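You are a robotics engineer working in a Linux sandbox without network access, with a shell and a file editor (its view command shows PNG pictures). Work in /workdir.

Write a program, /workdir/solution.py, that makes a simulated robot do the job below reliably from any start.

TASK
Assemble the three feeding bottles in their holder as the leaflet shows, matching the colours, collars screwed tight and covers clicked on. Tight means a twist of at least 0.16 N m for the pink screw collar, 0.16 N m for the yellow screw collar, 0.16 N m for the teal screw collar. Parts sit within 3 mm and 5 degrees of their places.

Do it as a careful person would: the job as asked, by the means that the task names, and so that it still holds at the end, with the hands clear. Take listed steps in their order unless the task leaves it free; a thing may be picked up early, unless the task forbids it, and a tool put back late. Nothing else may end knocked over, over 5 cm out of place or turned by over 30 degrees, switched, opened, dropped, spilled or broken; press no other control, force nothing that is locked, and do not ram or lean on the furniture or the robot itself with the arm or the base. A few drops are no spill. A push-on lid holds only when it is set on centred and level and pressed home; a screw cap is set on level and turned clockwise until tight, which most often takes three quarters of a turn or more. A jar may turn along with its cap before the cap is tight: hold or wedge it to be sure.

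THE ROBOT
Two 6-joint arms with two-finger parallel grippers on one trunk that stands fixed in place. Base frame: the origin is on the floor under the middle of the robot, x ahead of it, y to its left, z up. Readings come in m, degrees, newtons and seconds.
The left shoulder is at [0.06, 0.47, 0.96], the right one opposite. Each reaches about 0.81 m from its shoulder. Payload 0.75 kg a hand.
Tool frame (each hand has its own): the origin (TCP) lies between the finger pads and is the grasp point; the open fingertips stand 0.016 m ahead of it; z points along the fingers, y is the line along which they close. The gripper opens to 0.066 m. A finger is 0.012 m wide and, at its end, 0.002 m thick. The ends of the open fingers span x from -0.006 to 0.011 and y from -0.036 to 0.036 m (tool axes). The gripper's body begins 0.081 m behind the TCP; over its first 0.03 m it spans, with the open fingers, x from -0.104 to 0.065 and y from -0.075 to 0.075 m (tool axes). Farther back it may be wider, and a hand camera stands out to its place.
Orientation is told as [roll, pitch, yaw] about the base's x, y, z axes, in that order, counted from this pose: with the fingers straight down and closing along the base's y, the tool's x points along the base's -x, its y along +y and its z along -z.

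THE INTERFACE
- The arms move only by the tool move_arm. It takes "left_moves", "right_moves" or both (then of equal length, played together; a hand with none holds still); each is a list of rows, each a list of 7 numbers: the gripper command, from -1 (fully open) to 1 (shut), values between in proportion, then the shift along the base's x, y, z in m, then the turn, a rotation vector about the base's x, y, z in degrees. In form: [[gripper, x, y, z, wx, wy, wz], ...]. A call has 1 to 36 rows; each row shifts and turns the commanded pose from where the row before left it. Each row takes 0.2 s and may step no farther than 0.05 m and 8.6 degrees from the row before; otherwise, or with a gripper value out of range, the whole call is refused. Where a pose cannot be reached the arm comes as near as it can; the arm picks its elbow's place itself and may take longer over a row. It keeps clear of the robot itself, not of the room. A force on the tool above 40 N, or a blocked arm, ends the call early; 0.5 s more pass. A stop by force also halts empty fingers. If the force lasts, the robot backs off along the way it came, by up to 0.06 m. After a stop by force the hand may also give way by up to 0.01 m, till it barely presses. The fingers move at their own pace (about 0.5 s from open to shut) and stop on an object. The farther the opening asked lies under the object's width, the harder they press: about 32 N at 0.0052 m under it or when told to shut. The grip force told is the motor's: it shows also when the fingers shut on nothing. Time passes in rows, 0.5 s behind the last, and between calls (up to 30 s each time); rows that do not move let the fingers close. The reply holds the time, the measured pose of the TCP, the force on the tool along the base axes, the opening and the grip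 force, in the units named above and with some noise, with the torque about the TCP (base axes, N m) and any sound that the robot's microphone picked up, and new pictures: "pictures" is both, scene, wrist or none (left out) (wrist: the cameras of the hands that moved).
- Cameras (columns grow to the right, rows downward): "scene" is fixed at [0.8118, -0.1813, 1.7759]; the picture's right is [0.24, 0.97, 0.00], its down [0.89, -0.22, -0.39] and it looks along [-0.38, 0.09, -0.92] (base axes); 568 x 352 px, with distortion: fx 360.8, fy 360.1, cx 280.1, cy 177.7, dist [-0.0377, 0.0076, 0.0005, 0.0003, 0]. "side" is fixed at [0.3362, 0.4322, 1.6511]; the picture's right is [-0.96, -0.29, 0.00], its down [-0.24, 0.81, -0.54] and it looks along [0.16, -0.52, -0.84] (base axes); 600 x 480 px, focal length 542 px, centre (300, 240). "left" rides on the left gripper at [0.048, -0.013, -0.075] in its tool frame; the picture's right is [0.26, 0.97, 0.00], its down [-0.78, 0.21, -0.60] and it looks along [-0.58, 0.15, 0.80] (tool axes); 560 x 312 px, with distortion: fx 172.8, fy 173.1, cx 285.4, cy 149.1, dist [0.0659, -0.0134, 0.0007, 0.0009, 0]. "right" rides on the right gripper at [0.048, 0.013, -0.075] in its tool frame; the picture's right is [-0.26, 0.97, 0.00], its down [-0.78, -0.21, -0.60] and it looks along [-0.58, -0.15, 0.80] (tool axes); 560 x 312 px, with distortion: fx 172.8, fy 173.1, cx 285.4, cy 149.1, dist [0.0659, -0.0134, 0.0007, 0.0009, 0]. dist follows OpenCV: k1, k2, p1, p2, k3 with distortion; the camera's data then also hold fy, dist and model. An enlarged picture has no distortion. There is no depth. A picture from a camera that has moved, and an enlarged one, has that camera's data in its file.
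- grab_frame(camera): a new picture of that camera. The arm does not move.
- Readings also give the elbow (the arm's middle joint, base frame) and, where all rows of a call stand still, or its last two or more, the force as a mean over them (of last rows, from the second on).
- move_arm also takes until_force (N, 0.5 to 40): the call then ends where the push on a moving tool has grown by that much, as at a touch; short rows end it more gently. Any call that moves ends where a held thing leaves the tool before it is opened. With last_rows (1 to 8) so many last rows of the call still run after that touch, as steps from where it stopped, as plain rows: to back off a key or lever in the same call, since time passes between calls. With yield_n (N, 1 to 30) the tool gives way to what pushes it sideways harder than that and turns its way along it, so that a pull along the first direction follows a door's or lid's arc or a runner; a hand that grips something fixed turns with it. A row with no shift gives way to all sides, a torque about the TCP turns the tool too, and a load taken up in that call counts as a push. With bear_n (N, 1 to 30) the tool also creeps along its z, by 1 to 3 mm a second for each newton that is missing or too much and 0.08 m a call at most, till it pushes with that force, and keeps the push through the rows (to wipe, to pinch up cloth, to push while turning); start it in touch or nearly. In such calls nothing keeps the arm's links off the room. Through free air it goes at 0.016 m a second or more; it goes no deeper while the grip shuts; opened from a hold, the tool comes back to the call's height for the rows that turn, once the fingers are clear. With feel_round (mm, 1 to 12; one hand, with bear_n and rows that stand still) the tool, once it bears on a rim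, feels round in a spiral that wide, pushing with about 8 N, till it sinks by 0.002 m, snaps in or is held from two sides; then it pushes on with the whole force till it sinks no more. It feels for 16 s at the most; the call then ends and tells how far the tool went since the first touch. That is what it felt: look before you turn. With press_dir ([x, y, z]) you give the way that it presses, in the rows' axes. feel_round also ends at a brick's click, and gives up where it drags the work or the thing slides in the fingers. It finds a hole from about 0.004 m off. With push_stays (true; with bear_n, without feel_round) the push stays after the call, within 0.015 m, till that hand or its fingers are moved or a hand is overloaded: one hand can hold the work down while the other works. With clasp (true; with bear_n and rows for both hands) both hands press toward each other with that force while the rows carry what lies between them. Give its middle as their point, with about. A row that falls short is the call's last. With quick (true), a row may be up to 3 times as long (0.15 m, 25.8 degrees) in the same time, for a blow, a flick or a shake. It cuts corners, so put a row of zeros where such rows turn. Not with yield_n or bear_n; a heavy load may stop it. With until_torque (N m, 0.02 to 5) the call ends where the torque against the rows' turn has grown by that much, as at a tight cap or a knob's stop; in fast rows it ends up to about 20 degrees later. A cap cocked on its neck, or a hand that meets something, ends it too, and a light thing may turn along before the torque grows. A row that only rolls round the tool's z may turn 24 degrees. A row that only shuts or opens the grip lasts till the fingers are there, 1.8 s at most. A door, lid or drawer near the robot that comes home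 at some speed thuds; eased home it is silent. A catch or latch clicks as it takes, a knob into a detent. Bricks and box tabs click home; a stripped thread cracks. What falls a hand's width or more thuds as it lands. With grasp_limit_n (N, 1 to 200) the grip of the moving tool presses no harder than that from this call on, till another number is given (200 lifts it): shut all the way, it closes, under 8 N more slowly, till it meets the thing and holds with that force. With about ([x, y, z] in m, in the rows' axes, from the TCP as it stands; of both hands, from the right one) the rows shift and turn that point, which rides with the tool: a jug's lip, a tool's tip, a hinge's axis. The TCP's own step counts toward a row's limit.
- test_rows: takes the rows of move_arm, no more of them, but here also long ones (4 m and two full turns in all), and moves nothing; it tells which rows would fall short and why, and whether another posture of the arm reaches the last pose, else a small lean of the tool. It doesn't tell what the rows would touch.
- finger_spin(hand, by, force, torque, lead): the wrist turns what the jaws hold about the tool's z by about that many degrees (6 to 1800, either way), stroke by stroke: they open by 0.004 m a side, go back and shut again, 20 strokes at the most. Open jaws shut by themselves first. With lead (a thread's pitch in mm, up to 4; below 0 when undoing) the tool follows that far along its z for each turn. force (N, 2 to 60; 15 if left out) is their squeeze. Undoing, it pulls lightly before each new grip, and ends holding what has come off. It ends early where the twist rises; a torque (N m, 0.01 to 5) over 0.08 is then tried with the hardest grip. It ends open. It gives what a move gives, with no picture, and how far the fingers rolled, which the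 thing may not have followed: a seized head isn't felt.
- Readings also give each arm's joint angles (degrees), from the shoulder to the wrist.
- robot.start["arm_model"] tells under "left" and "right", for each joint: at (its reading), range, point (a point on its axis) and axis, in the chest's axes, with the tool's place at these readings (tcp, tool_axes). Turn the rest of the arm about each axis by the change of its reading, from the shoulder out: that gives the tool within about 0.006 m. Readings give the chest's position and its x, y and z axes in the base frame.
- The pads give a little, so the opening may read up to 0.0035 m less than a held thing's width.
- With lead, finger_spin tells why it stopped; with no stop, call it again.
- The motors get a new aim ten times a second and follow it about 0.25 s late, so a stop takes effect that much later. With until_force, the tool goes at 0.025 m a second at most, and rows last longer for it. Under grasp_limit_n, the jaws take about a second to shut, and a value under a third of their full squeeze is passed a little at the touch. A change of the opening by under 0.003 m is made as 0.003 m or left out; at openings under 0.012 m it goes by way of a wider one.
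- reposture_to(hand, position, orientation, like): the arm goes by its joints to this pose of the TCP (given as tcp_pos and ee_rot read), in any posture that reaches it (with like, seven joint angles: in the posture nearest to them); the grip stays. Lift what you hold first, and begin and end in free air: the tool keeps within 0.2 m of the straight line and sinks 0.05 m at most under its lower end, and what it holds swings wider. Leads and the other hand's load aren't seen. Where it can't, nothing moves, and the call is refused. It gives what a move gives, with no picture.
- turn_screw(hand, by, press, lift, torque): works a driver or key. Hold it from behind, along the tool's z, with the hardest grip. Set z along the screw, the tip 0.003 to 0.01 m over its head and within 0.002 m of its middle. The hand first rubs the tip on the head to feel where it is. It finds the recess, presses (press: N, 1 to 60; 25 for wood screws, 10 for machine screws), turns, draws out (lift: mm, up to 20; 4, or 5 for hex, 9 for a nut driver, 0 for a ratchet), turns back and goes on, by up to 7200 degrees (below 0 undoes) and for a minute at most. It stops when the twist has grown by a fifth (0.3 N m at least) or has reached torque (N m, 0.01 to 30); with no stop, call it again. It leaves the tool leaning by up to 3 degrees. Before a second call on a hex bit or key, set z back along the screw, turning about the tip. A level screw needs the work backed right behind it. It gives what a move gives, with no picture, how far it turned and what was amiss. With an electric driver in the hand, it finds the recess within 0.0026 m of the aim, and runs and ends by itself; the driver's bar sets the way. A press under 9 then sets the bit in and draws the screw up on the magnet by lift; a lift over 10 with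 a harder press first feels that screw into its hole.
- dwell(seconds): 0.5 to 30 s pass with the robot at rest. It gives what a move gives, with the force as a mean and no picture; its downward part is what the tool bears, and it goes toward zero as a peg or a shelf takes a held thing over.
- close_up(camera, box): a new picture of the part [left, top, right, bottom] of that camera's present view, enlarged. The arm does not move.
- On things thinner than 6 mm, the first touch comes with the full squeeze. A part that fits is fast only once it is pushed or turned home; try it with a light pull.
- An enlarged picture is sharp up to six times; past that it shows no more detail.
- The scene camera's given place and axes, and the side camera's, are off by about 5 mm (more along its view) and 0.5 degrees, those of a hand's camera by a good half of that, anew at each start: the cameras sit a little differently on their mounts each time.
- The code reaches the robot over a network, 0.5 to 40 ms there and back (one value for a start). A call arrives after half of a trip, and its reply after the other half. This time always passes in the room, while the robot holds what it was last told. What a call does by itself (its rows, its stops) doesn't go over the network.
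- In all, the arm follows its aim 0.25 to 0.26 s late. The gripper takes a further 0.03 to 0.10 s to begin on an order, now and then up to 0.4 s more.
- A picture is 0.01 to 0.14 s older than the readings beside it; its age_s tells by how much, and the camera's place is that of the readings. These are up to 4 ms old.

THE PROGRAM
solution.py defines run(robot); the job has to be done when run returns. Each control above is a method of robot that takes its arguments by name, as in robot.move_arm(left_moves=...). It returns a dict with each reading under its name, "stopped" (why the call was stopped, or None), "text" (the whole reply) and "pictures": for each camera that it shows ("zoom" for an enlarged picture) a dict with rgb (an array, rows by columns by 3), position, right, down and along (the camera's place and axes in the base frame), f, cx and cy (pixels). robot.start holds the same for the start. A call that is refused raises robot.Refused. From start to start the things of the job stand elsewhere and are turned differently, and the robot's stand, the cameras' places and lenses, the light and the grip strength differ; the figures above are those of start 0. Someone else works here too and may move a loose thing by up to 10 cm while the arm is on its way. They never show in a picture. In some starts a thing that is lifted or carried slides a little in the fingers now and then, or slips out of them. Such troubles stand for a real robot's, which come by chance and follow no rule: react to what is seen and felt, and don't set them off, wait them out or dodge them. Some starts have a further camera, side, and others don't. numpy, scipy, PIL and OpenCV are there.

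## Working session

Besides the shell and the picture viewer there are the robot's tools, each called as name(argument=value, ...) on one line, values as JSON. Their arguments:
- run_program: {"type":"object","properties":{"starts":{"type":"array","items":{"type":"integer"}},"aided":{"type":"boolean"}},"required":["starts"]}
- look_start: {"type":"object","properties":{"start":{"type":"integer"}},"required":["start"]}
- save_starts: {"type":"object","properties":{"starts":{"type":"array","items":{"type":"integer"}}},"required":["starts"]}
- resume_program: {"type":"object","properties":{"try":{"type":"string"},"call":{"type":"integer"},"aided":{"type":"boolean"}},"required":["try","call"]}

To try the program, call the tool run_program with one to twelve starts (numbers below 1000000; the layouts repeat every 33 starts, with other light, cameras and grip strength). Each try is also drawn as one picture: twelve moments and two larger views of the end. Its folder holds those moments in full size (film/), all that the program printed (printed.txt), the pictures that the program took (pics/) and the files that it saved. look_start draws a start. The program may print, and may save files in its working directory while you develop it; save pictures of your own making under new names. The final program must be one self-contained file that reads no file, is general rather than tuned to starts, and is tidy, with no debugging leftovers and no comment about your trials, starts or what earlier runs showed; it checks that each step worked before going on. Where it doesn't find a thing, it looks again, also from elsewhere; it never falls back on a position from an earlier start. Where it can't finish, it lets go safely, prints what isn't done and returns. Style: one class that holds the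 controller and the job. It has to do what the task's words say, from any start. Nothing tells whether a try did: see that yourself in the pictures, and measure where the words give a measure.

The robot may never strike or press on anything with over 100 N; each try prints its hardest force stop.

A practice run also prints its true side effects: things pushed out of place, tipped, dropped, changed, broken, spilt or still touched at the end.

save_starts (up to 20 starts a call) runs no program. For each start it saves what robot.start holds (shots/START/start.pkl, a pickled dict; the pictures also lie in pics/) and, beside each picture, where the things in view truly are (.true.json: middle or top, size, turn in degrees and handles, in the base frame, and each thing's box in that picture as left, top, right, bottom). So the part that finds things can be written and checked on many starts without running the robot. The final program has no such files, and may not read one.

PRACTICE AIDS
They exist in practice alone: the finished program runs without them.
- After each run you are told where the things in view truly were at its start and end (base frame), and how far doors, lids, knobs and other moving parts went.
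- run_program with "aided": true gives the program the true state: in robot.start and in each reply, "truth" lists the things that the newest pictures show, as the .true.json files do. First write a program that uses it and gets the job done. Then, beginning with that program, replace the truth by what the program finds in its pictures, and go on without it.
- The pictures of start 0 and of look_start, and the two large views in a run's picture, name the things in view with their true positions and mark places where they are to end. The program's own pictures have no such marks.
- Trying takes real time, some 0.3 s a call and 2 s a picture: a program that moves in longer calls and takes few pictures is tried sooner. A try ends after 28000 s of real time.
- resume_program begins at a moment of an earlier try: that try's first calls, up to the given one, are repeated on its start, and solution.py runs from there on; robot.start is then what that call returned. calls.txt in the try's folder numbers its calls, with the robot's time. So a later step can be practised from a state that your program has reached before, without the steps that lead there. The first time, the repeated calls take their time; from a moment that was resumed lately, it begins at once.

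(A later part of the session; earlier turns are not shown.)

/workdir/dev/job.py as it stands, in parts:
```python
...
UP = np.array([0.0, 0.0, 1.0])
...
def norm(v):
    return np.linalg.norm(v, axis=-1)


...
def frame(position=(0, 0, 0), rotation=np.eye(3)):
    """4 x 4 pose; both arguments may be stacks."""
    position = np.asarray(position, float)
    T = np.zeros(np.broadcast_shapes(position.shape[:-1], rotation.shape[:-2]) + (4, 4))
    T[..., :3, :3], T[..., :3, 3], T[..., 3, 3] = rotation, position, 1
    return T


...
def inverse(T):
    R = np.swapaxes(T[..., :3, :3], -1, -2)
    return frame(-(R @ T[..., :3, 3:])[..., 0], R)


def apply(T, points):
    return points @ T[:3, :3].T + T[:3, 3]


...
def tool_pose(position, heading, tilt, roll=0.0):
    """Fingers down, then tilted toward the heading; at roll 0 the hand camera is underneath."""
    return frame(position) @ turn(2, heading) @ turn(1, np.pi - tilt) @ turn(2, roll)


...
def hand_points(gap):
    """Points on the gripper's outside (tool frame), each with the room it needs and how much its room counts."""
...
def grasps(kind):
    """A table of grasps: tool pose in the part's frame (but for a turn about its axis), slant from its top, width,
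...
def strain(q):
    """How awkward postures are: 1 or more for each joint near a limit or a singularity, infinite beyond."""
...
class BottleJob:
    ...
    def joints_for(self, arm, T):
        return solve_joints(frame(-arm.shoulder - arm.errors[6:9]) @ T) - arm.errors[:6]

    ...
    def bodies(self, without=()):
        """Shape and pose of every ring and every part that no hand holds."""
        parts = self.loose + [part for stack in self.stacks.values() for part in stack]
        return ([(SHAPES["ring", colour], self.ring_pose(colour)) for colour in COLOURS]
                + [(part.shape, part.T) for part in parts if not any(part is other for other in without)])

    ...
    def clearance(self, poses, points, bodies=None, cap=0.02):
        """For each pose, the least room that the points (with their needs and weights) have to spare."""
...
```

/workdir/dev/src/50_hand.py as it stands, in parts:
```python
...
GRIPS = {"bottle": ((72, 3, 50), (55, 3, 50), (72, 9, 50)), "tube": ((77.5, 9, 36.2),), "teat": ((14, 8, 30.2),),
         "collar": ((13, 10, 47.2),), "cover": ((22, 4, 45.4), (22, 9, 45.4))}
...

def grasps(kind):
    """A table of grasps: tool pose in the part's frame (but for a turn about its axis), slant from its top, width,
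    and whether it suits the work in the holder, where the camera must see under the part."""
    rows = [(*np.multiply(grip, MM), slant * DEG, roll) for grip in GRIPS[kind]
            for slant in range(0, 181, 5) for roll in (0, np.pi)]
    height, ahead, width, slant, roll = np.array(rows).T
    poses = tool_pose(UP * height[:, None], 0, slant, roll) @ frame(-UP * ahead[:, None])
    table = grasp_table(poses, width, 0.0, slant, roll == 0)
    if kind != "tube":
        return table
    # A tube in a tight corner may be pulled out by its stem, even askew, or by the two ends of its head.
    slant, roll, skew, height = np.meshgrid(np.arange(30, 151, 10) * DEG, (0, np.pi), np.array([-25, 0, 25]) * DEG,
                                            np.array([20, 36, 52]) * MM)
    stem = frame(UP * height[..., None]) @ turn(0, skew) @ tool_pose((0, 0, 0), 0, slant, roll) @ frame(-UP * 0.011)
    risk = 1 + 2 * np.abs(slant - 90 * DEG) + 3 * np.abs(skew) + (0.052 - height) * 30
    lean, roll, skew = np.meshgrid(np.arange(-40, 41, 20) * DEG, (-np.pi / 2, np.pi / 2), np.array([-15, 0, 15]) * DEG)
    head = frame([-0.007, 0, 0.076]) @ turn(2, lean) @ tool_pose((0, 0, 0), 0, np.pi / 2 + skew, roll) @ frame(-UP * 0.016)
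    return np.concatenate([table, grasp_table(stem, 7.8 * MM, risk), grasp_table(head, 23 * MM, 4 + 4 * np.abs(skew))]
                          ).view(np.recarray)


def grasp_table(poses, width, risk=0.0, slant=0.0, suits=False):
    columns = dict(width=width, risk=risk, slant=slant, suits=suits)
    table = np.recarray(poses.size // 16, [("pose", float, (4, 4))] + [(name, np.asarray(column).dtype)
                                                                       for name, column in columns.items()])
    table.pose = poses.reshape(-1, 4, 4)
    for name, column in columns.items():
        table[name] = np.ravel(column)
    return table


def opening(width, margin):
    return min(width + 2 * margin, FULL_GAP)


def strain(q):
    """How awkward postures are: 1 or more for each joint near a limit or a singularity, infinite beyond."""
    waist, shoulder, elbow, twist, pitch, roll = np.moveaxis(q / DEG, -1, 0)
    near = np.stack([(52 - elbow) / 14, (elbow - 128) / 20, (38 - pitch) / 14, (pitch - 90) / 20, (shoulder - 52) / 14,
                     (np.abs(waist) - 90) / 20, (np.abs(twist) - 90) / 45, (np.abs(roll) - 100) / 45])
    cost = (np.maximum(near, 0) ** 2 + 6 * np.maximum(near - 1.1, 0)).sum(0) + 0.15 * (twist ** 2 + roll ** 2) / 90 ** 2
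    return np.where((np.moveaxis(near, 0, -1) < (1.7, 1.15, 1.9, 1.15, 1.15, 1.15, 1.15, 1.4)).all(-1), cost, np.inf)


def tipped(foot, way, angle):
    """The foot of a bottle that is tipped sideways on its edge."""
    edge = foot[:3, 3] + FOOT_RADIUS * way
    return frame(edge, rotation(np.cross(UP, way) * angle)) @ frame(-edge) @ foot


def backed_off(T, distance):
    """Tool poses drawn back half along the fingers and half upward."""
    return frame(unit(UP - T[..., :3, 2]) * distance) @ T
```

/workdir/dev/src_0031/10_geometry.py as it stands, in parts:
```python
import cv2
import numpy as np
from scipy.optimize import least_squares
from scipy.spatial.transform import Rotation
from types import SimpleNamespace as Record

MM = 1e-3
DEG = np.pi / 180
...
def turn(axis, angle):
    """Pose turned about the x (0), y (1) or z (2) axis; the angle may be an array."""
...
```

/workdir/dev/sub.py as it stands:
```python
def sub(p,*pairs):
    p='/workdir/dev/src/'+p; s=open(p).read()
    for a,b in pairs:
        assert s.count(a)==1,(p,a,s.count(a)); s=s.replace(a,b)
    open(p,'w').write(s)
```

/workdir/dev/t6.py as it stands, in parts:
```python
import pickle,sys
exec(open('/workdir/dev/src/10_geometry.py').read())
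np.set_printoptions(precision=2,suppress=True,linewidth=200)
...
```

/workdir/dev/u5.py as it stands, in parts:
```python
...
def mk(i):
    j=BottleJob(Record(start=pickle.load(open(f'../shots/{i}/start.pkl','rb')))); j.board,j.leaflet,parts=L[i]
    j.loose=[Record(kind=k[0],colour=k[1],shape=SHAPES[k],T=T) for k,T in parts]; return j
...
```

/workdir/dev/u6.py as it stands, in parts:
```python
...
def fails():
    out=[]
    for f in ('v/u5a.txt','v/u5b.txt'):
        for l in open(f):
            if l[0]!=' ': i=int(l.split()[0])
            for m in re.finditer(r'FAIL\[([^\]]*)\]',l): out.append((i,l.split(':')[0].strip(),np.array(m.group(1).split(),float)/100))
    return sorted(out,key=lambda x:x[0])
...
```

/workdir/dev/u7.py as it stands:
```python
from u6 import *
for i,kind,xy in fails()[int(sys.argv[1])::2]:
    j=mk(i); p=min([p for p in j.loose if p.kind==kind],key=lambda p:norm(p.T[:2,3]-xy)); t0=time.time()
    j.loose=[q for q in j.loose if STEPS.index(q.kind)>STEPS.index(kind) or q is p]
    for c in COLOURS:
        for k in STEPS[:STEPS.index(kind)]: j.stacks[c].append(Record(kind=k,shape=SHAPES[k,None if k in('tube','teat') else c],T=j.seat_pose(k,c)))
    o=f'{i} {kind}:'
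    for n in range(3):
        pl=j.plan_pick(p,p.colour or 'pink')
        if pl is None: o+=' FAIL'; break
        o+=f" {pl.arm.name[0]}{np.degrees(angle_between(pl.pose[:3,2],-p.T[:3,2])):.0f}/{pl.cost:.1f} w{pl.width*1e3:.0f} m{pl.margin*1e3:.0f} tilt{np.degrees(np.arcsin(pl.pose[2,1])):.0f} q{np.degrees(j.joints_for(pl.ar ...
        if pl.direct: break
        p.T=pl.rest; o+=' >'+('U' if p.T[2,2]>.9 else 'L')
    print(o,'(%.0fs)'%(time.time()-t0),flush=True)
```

```bash
cd /workdir/dev
cat > u8.py <<'E'
from u6 import *
import job
for i,kind,xy in fails():
    if i not in (0,4,18): continue
    j=mk(i); p=min([p for p in j.loose if p.kind==kind],key=lambda p:norm(p.T[:2,3]-xy)); j.loose=[p]; arm=j.arms[0]
    rng=np.random.default_rng(0); n=400000
    # random tool poses whose pads straddle the tube
    h=rng.uniform(.01,.086,n); R=tool_pose(np.zeros((n,3)),rng.uniform(-1.5,1.0,n),rng.uniform(.1,1.3,n),rng.uniform(-3.1,3.1,n))
    c=apply(p.T,UP*h[:,None]); ahead=rng.uniform(.008,.02,n)
    P=frame(c)@R@frame(np.c_[rng.uniform(-.004,.004,n),np.zeros(n),-ahead])
    s=strain(j.joints_for(arm,P))+strain(j.joints_for(arm,frame(UP*.03)@P)); ok=np.isfinite(s)&(np.abs(P[:,2,1])<.72)
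    P,h,s,ahead=P[ok][:12000],h[ok][:12000],s[ok][:12000]/2,ahead[ok][:12000]; print(i,ok.sum())
    res=[]
    for gap in (.016,.034,.044):
        pts=hand_points(gap); room=np.concatenate([j.clearance(ch,pts,j.bodies(),.012) for ch in np.array_split(P,80)])
        for k in np.argsort(-room+s*.0003)[:4]:
            G=inverse(p.T)@P[k]
            print('  gap %.0f room %.1f strain %.1f h %.0f ahead %.0f slant %.0f skew %.0f ytilt %.0f'%(gap*1e3,room[k]*1e3,s[k],h[k]*1e3,ahead[k]*1e3,np.degrees(np.arccos(-G[2,2])),np.degrees(np.arcsin(G[2,1])),np.degrees(np.arcsin(P[k][2,1]))))
E
OMP_NUM_THREADS=1 python u8.py
```

```text
0 127360
  gap 16 room -7.0 strain 0.7 h 86 ahead 19 slant 12 skew 12 ytilt -24
  gap 16 room -6.9 strain 3.5 h 22 ahead 19 slant 53 skew -52 ytilt 19
  gap 16 room -9.0 strain 0.9 h 84 ahead 20 slant 10 skew 2 ytilt -35
  gap 16 room -9.2 strain 0.6 h 25 ahead 17 slant 29 skew 28 ytilt -45
  gap 34 room 12.0 strain 0.2 h 86 ahead 16 slant 35 skew 2 ytilt 1
  gap 34 room 12.0 strain 0.4 h 84 ahead 19 slant 25 skew 3 ytilt 3
  gap 34 room 12.0 strain 0.5 h 84 ahead 19 slant 21 skew 3 ytilt -2
  gap 34 room 12.0 strain 2.8 h 86 ahead 20 slant 40 skew 1 ytilt -29
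  gap 44 room 12.0 strain 0.1 h 84 ahead 19 slant 38 skew 37 ytilt -41
  gap 44 room 12.0 strain 0.1 h 78 ahead 19 slant 48 skew 43 ytilt -31
  gap 44 room 12.0 strain 0.1 h 78 ahead 16 slant 53 skew 38 ytilt -27
  gap 44 room 12.0 strain 0.1 h 79 ahead 16 slant 48 skew 32 ytilt -32
4 69905
  gap 16 room -13.9 strain 5.0 h 48 ahead 19 slant 111 skew 68 ytilt 33
  gap 16 room -15.8 strain 1.4 h 52 ahead 14 slant 112 skew -67 ytilt -28
  gap 16 room -16.1 strain 1.2 h 40 ahead 8 slant 117 skew -63 ytilt -33
  gap 16 room -15.1 strain 4.4 h 35 ahead 16 slant 101 skew 75 ytilt 17
  gap 34 room -11.9 strain 2.9 h 71 ahead 18 slant 127 skew 51 ytilt 37
  gap 34 room -12.0 strain 4.3 h 77 ahead 17 slant 107 skew 73 ytilt 24
  gap 34 room -12.6 strain 2.6 h 73 ahead 13 slant 124 skew 50 ytilt 28
  gap 34 room -13.2 strain 4.9 h 71 ahead 19 slant 107 skew 72 ytilt 23
  gap 44 room -11.4 strain 2.9 h 71 ahead 18 slant 127 skew 51 ytilt 37
  gap 44 room -12.0 strain 2.1 h 66 ahead 20 slant 105 skew -74 ytilt -22
  gap 44 room -13.1 strain 1.1 h 85 ahead 18 slant 118 skew -61 ytilt -29
  gap 44 room -12.2 strain 4.8 h 72 ahead 15 slant 122 skew 55 ytilt 31
18 65312
  gap 16 room 7.9 strain 1.9 h 54 ahead 19 slant 113 skew -1 ytilt 23
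  gap 16 room 6.5 strain 1.1 h 51 ahead 20 slant 114 skew -16 ytilt -28
  gap 16 room 6.6 strain 3.8 h 31 ahead 19 slant 104 skew 15 ytilt 25
  gap 16 room 5.3 strain 2.0 h 54 ahead 20 slant 118 skew 14 ytilt 24
  gap 34 room 10.0 strain 0.9 h 63 ahead 18 slant 114 skew 5 ytilt -25
  gap 34 room 8.8 strain 1.5 h 63 ahead 19 slant 119 skew -3 ytilt 21
  gap 34 room 8.9 strain 2.3 h 56 ahead 19 slant 109 skew 12 ytilt -19
  gap 34 room 8.3 strain 1.6 h 49 ahead 18 slant 99 skew 40 ytilt -19
  gap 44 room 12.0 strain 0.8 h 58 ahead 19 slant 107 skew 8 ytilt -28
  gap 44 room 12.0 strain 1.3 h 64 ahead 19 slant 120 skew 3 ytilt 28
  gap 44 room 12.0 strain 1.5 h 66 ahead 18 slant 112 skew 7 ytilt -24
  gap 44 room 12.0 strain 1.7 h 79 ahead 15 slant 108 skew 39 ytilt -20
```

```bash
cd /workdir/dev; python - <<'E'
s=open('src/50_hand.py').read()
a=s.index('def grasps(kind):'); b=s.index('def opening(')
s=s[:a]+'''def grasp_table(poses, width, risk=0.0, slant=0.0, suits=False):
    """Grasps: tool pose in the part's frame (but for a turn about its axis), width held, risk, slant from the top,
    and whether the grasp suits the work in the holder, where the camera must see under the part."""
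    columns = dict(width=width, risk=risk, slant=slant, suits=suits)
    table = np.zeros(poses.size // 16, [("pose", float, (4, 4))] + [(name, np.asarray(column).dtype)
                                                                   for name, column in columns.items()])
    table["pose"] = poses.reshape(-1, 4, 4)
    for name, column in columns.items():
        table[name] = np.ravel(column)
    return table


def grasps_across(height, ahead, slants, skews=(0,)):
    """Tool poses that close across a part's axis, with their slants, skews, and whether the camera is underneath."""
    slant, skew, roll = np.meshgrid(np.multiply(slants, DEG), np.multiply(skews, DEG), (0, np.pi))
    poses = frame(UP * height * MM) @ turn(0, skew) @ tool_pose((0, 0, 0), 0, slant, roll) @ frame(-UP * ahead * MM)
    return poses, slant, np.abs(skew), roll == 0


@cache
def grasps(kind):
    """All grasps of a kind of part. A tube in a tight corner may be pulled out by its stem, boss or head."""
    tables = []
    for height, ahead, width in GRIPS[kind]:
        poses, slant, _, camera_under = grasps_across(height, ahead, range(0, 181, 5))
        tables.append(grasp_table(poses, width * MM, 0.0, slant, camera_under))
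    if kind == "tube":
        for height, ahead, risk in ((52, 11, 1), (36, 11, 1.5), (20, 11, 2), (55, 14, 2.5), (36, 14, 3)):
            poses, slant, skew, _ = grasps_across(height, ahead, range(30, 151, 10), (-25, 0, 25))
            tables.append(grasp_table(poses, 7.8 * MM, risk + 2 * np.abs(slant - 90 * DEG) + 3 * skew))
        tables.append(grasp_table(grasps_across(83, 15, range(15, 50, 10))[0], 25.6 * MM, 3.0))
        lean, skew, roll = np.meshgrid(np.arange(-40, 41, 20) * DEG, np.arange(-15, 16, 15) * DEG, (-90 * DEG, 90 * DEG))
        ends = frame([-0.007, 0, 0.076]) @ turn(2, lean) @ tool_pose((0, 0, 0), 0, 90 * DEG + skew, roll)
        tables.append(grasp_table(ends @ frame(-UP * 0.016), 23 * MM, 4 + 4 * np.abs(skew)))
    return np.concatenate(tables).view(np.recarray)


'''+s[b:]
open('src/50_hand.py','w').write(s)
from sub import sub
sub('10_geometry.py',('''import cv2
import numpy as np
from scipy.optimize import least_squares
from scipy.spatial.transform import Rotation
from types import SimpleNamespace as Record
''','''from functools import cache
from types import SimpleNamespace as Record

import cv2
import numpy as np
from scipy.optimize import least_squares
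from scipy.spatial.transform import Rotation
'''))
E
python build.py; export OMP_NUM_THREADS=1; python u7.py 0 > v/a.txt 2>&1 & python u7.py 1 > v/b.txt 2>&1; wait; sort -n v/a.txt v/b.txt | sed 's/  */ /g; s/ >.*//'
```

```text
0 tube: l45/7.6 w26 m8 tilt-0 q[-13 59 54 -35 51 71]
4 tube: FAIL (0s)
6 tube: l90/9.2 w23 m8 tilt-11 q[-18 55 55 -16 70 -42]
17 tube: l75/9.2 w23 m8 tilt-4 q[-16 51 62 -1 54 -13]
18 tube: FAIL (0s)
20 tube: l75/10.9 w23 m8 tilt-3 q[-25 61 42 -7 61 12]
22 tube: l90/7.7 w8 m8 tilt7 q[-27 63 43 -4 61 52]
23 cover: r35/11.1 w45 m8 tilt7 q[ 14 68 50 -62 14 79]
25 tube: l90/7.6 w8 m8 tilt15 q[-25 32 105 -4 25 61]
27 tube: l90/10.3 w8 m8 tilt-14 q[-10 65 40 -26 71 -59]
28 bottle: l125/5.5 w50 m8 tilt0 q[-13 61 53 14 33 -23]
31 tube: l90/7.6 w8 m8 tilt0 q[-19 59 50 -14 76 111]
```

```bash
cd /workdir; grep -h "seated" runs/01[0129]_start*/log.txt | sed 's/  */ /g; s/\[ /[/g; s/ \]/]/g' | cut -d' ' -f5- | sort | awk '{k=$1; n[k]++; if(n[k]<=9) print}' | cut -c1-90; grep -h "down\|lined \[" runs/019_start49/log.txt | sed 's/  */ /g; s/\[ /[/g; s/ \]/]/g' | cut -c1-90; cat runs/01[0129]_start*/log.txt | grep " locate " | sed 's/.*locate \([a-z]*\) d \[[^]]*\] /\1 /' | awk '{k=$1; if(!(k in a)||$2<a[k])a[k]=$2; if(!(k in b)||$3<b[k])b[k]=$3; n[k]++} END{for(k in a) print k,n[k],"min share",a[k],"min support",b[k]}'
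```

```text
bottle d [-0.1 -0.4 0.3 2.4 -0.9 -0.] 0.46 0.78 at [25.2 2.8 10.4] tilt 2.6
bottle d [-0.3 -0.9 -0.2 0.4 -1. -0.] 0.61 0.82 at [25.4 -0.9 8.8] tilt 1.1
bottle d [-0.3 0.3 -0.4 0.8 0.4 -0.] 0.19 0.26 at [22.6 2.9 6.7] tilt 0.9
bottle d [-0.3 0.6 1.3 -0.1 -0. 0.] 0.41 0.78 at [23.7 -77.9 10.3] tilt 0.2
bottle d [-0.5 -1.5 1.1 0.7 -1.1 0.] 0.52 0.74 at [25.6 -80.4 10.9] tilt 1.3
bottle d [-0.7 -1. 1.4 0.2 -0.2 0.] 0.42 0.77 at [24.3 -80.6 10.9] tilt 0.4
bottle d [-0.7 0.6 1.2 -0.1 -0.1 -0.] 0.38 0.77 at [23.7 80. 11.8] tilt 0.1
bottle d [-0.7 1.1 1.2 -0.3 -0. 0.] 0.45 0.78 at [23.5 82. 10.1] tilt 0.1
bottle d [-0.8 -0.1 0.7 -0.1 0.2 0.] 0.62 0.68 at [23.7 -79.6 10.3] tilt 0.0
collar d [0. 0.1 8.7 -0. 0.2 -0.] 0.71 0.96 at [22.5 78.2 112.1] tilt 0.4
collar d [0.5 0.2 7.5 -0.1 0.2 -0.] 0.54 0.93 at [24. -81.7 112.4] tilt 0.3
collar d [0.6 0.4 7.6 0.2 -0. 0.] 0.56 0.94 at [23.1 -0.8 112.1] tilt 0.0
cover d [-0.4 -0.1 1.6 0.9 -0.3 0.] 0.77 0.99 at [23.6 -0.1 129.3] tilt 0.7
cover d [-0.5 -0. 1.3 0.6 -0.7 -0.] 0.83 0.99 at [24.4 -81.2 129.5] tilt 0.6
cover d [-0.5 -1.4 2.4 0.8 -0.5 -0.] 0.93 0.90 at [23.3 79.6 129.8] tilt 0.7
cover d [1.1 -1.1 2.8 0.6 2.3 0.] 0.84 0.94 at [25.8 -0.3 124.8] tilt 2.4
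cover d [1.5 -1. 2.9 0.5 2.7 0.] 0.85 0.96 at [23.5 -79. 125.1] tilt 2.7
cover d [2.1 0.1 1.3 0.6 2.8 0.] 0.87 0.99 at [28.4 81.7 124.6] tilt 2.9
teat d [-0.1 -0.1 0.3 0.3 0.3 -0.] 0.60 0.96 at [22.6 81.1 118.7] tilt 0.3
teat d [-0.2 0.1 0.1 -0.1 0. 0.] 0.60 0.94 at [23.6 80.2 119.2] tilt 0.8
teat d [-0.2 0.2 0.3 0.1 -0.1 0.] 0.63 0.95 at [24.4 -79.9 120.4] tilt 0.5
teat d [-0.4 -0.7 0.5 0.5 -0.3 -0.] 0.64 0.94 at [23.3 79.8 118.8] tilt 0.1
teat d [-0.4 0.9 1.5 0.4 0.6 0.] 0.57 0.97 at [23.1 1.1 119.6] tilt 0.8
tube d [-0.1 -0.1 3.7 0.1 -0.7 0.] 0.33 0.99 at [24.1 -0. 39.8] tilt 0.8
tube d [-0.1 0.5 1.5 -0.1 0.4 -0.] 0.46 0.95 at [22.7 -79.3 40.6] tilt 0.2
tube d [-0.3 0.6 1.4 0.1 0.4 0.] 0.45 1.00 at [23.3 -78. 40.3] tilt 0.3
tube d [-0.4 -0.2 0.9 0.1 0.3 0.] 0.34 0.89 at [24.6 -80.4 41.2] tilt 0.2
tube d [-0.4 -0.4 0.1 0.1 0.3 -0.] 0.37 0.99 at [23.4 79.7 41.9] tilt 0.4
tube d [-0.4 0.3 0.2 0.1 0.3 -0.] 0.30 0.98 at [22.4 0.7 39.5] tilt 0.2
tube d [-0.5 -0.5 3.1 0.1 0.3 0.] 0.30 0.96 at [24. -79. 41.] tilt 0.2
tube d [-0.5 0. 0.1 0.3 0.7 -0.] 0.37 0.98 at [22.2 81. 40.4] tilt 0.5
tube d [-0.5 0.4 3. -0.1 0.1 0.] 0.34 0.95 at [24.8 -0. 40.6] tilt 0.2
 702 940 lined [-0.717 0.591 -0.74 -0.209 0.08 0.096]
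 704 941 down [-2.3 0.5 5.3 -0. 0.1 0.] [2.6, 3.3, 4.5]
 711 946 lined [-2.6 1. 2.5 0.2 0.4 0.1]
 713 947 down [0.4 0.4 5.6 -0.3 -0.7 0.2] [1.6, 4.7, 5.6]
 716 949 lined [0.524 0.735 -0.276 0.525 -0.691 0.168]
 718 951 down [0.9 0.3 5.5 0.5 -0. -0.3] [-5.3, -6.6, 3.7]
 724 955 lined [0. 0.3 1.7 0.1 -0.1 0.1]
 726 956 down [2.4 1.3 2.4 4.4 -2.6 -0.1] [2.2, 1.3, 7.1]
 758 992 lined [-0.17 0.818 0.31 0.751 -0.436 0.021]
 760 993 down [0.4 0.4 4.4 1.4 -0.8 0.1] [-2.9, -3.3, 4.0]
 767 997 lined [-0.059 0.353 0.484 0.029 0.11 0.114]
 769 999 down [1.5 -0.1 3.7 4.1 -3. 0.1] [5.1, 5.1, 8.7]
 805 1035 lined [0.127 -0.387 -0.015 0.499 -0.106 -0.026]
 807 1036 down [2.7 -0.4 6.4 0.2 -0.5 0.] [2.2, 1.9, 6.1]
 811 1039 lined [0.051 0.583 0.792 -0.001 0.051 0.036]
 813 1040 down [0.6 0.7 4.7 0.7 -1. 0.1] [-1.3, -1.4, 5.5]
 817 1043 lined [0.4 -0.3 1.4 0.2 -0.5 -0.]
 819 1044 down [2.5 0.8 2.6 3.5 -3.3 0.] [2.4, 2.1, 6.1]
teat 57 min share -0.43 min support 0.00
tube 67 min share 0.58 min support 0.81
cover 12 min share 0.67 min support 0.84
bottle 49 min share 0.21 min support 0.60
collar 6 min share 0.82 min support 0.95
```

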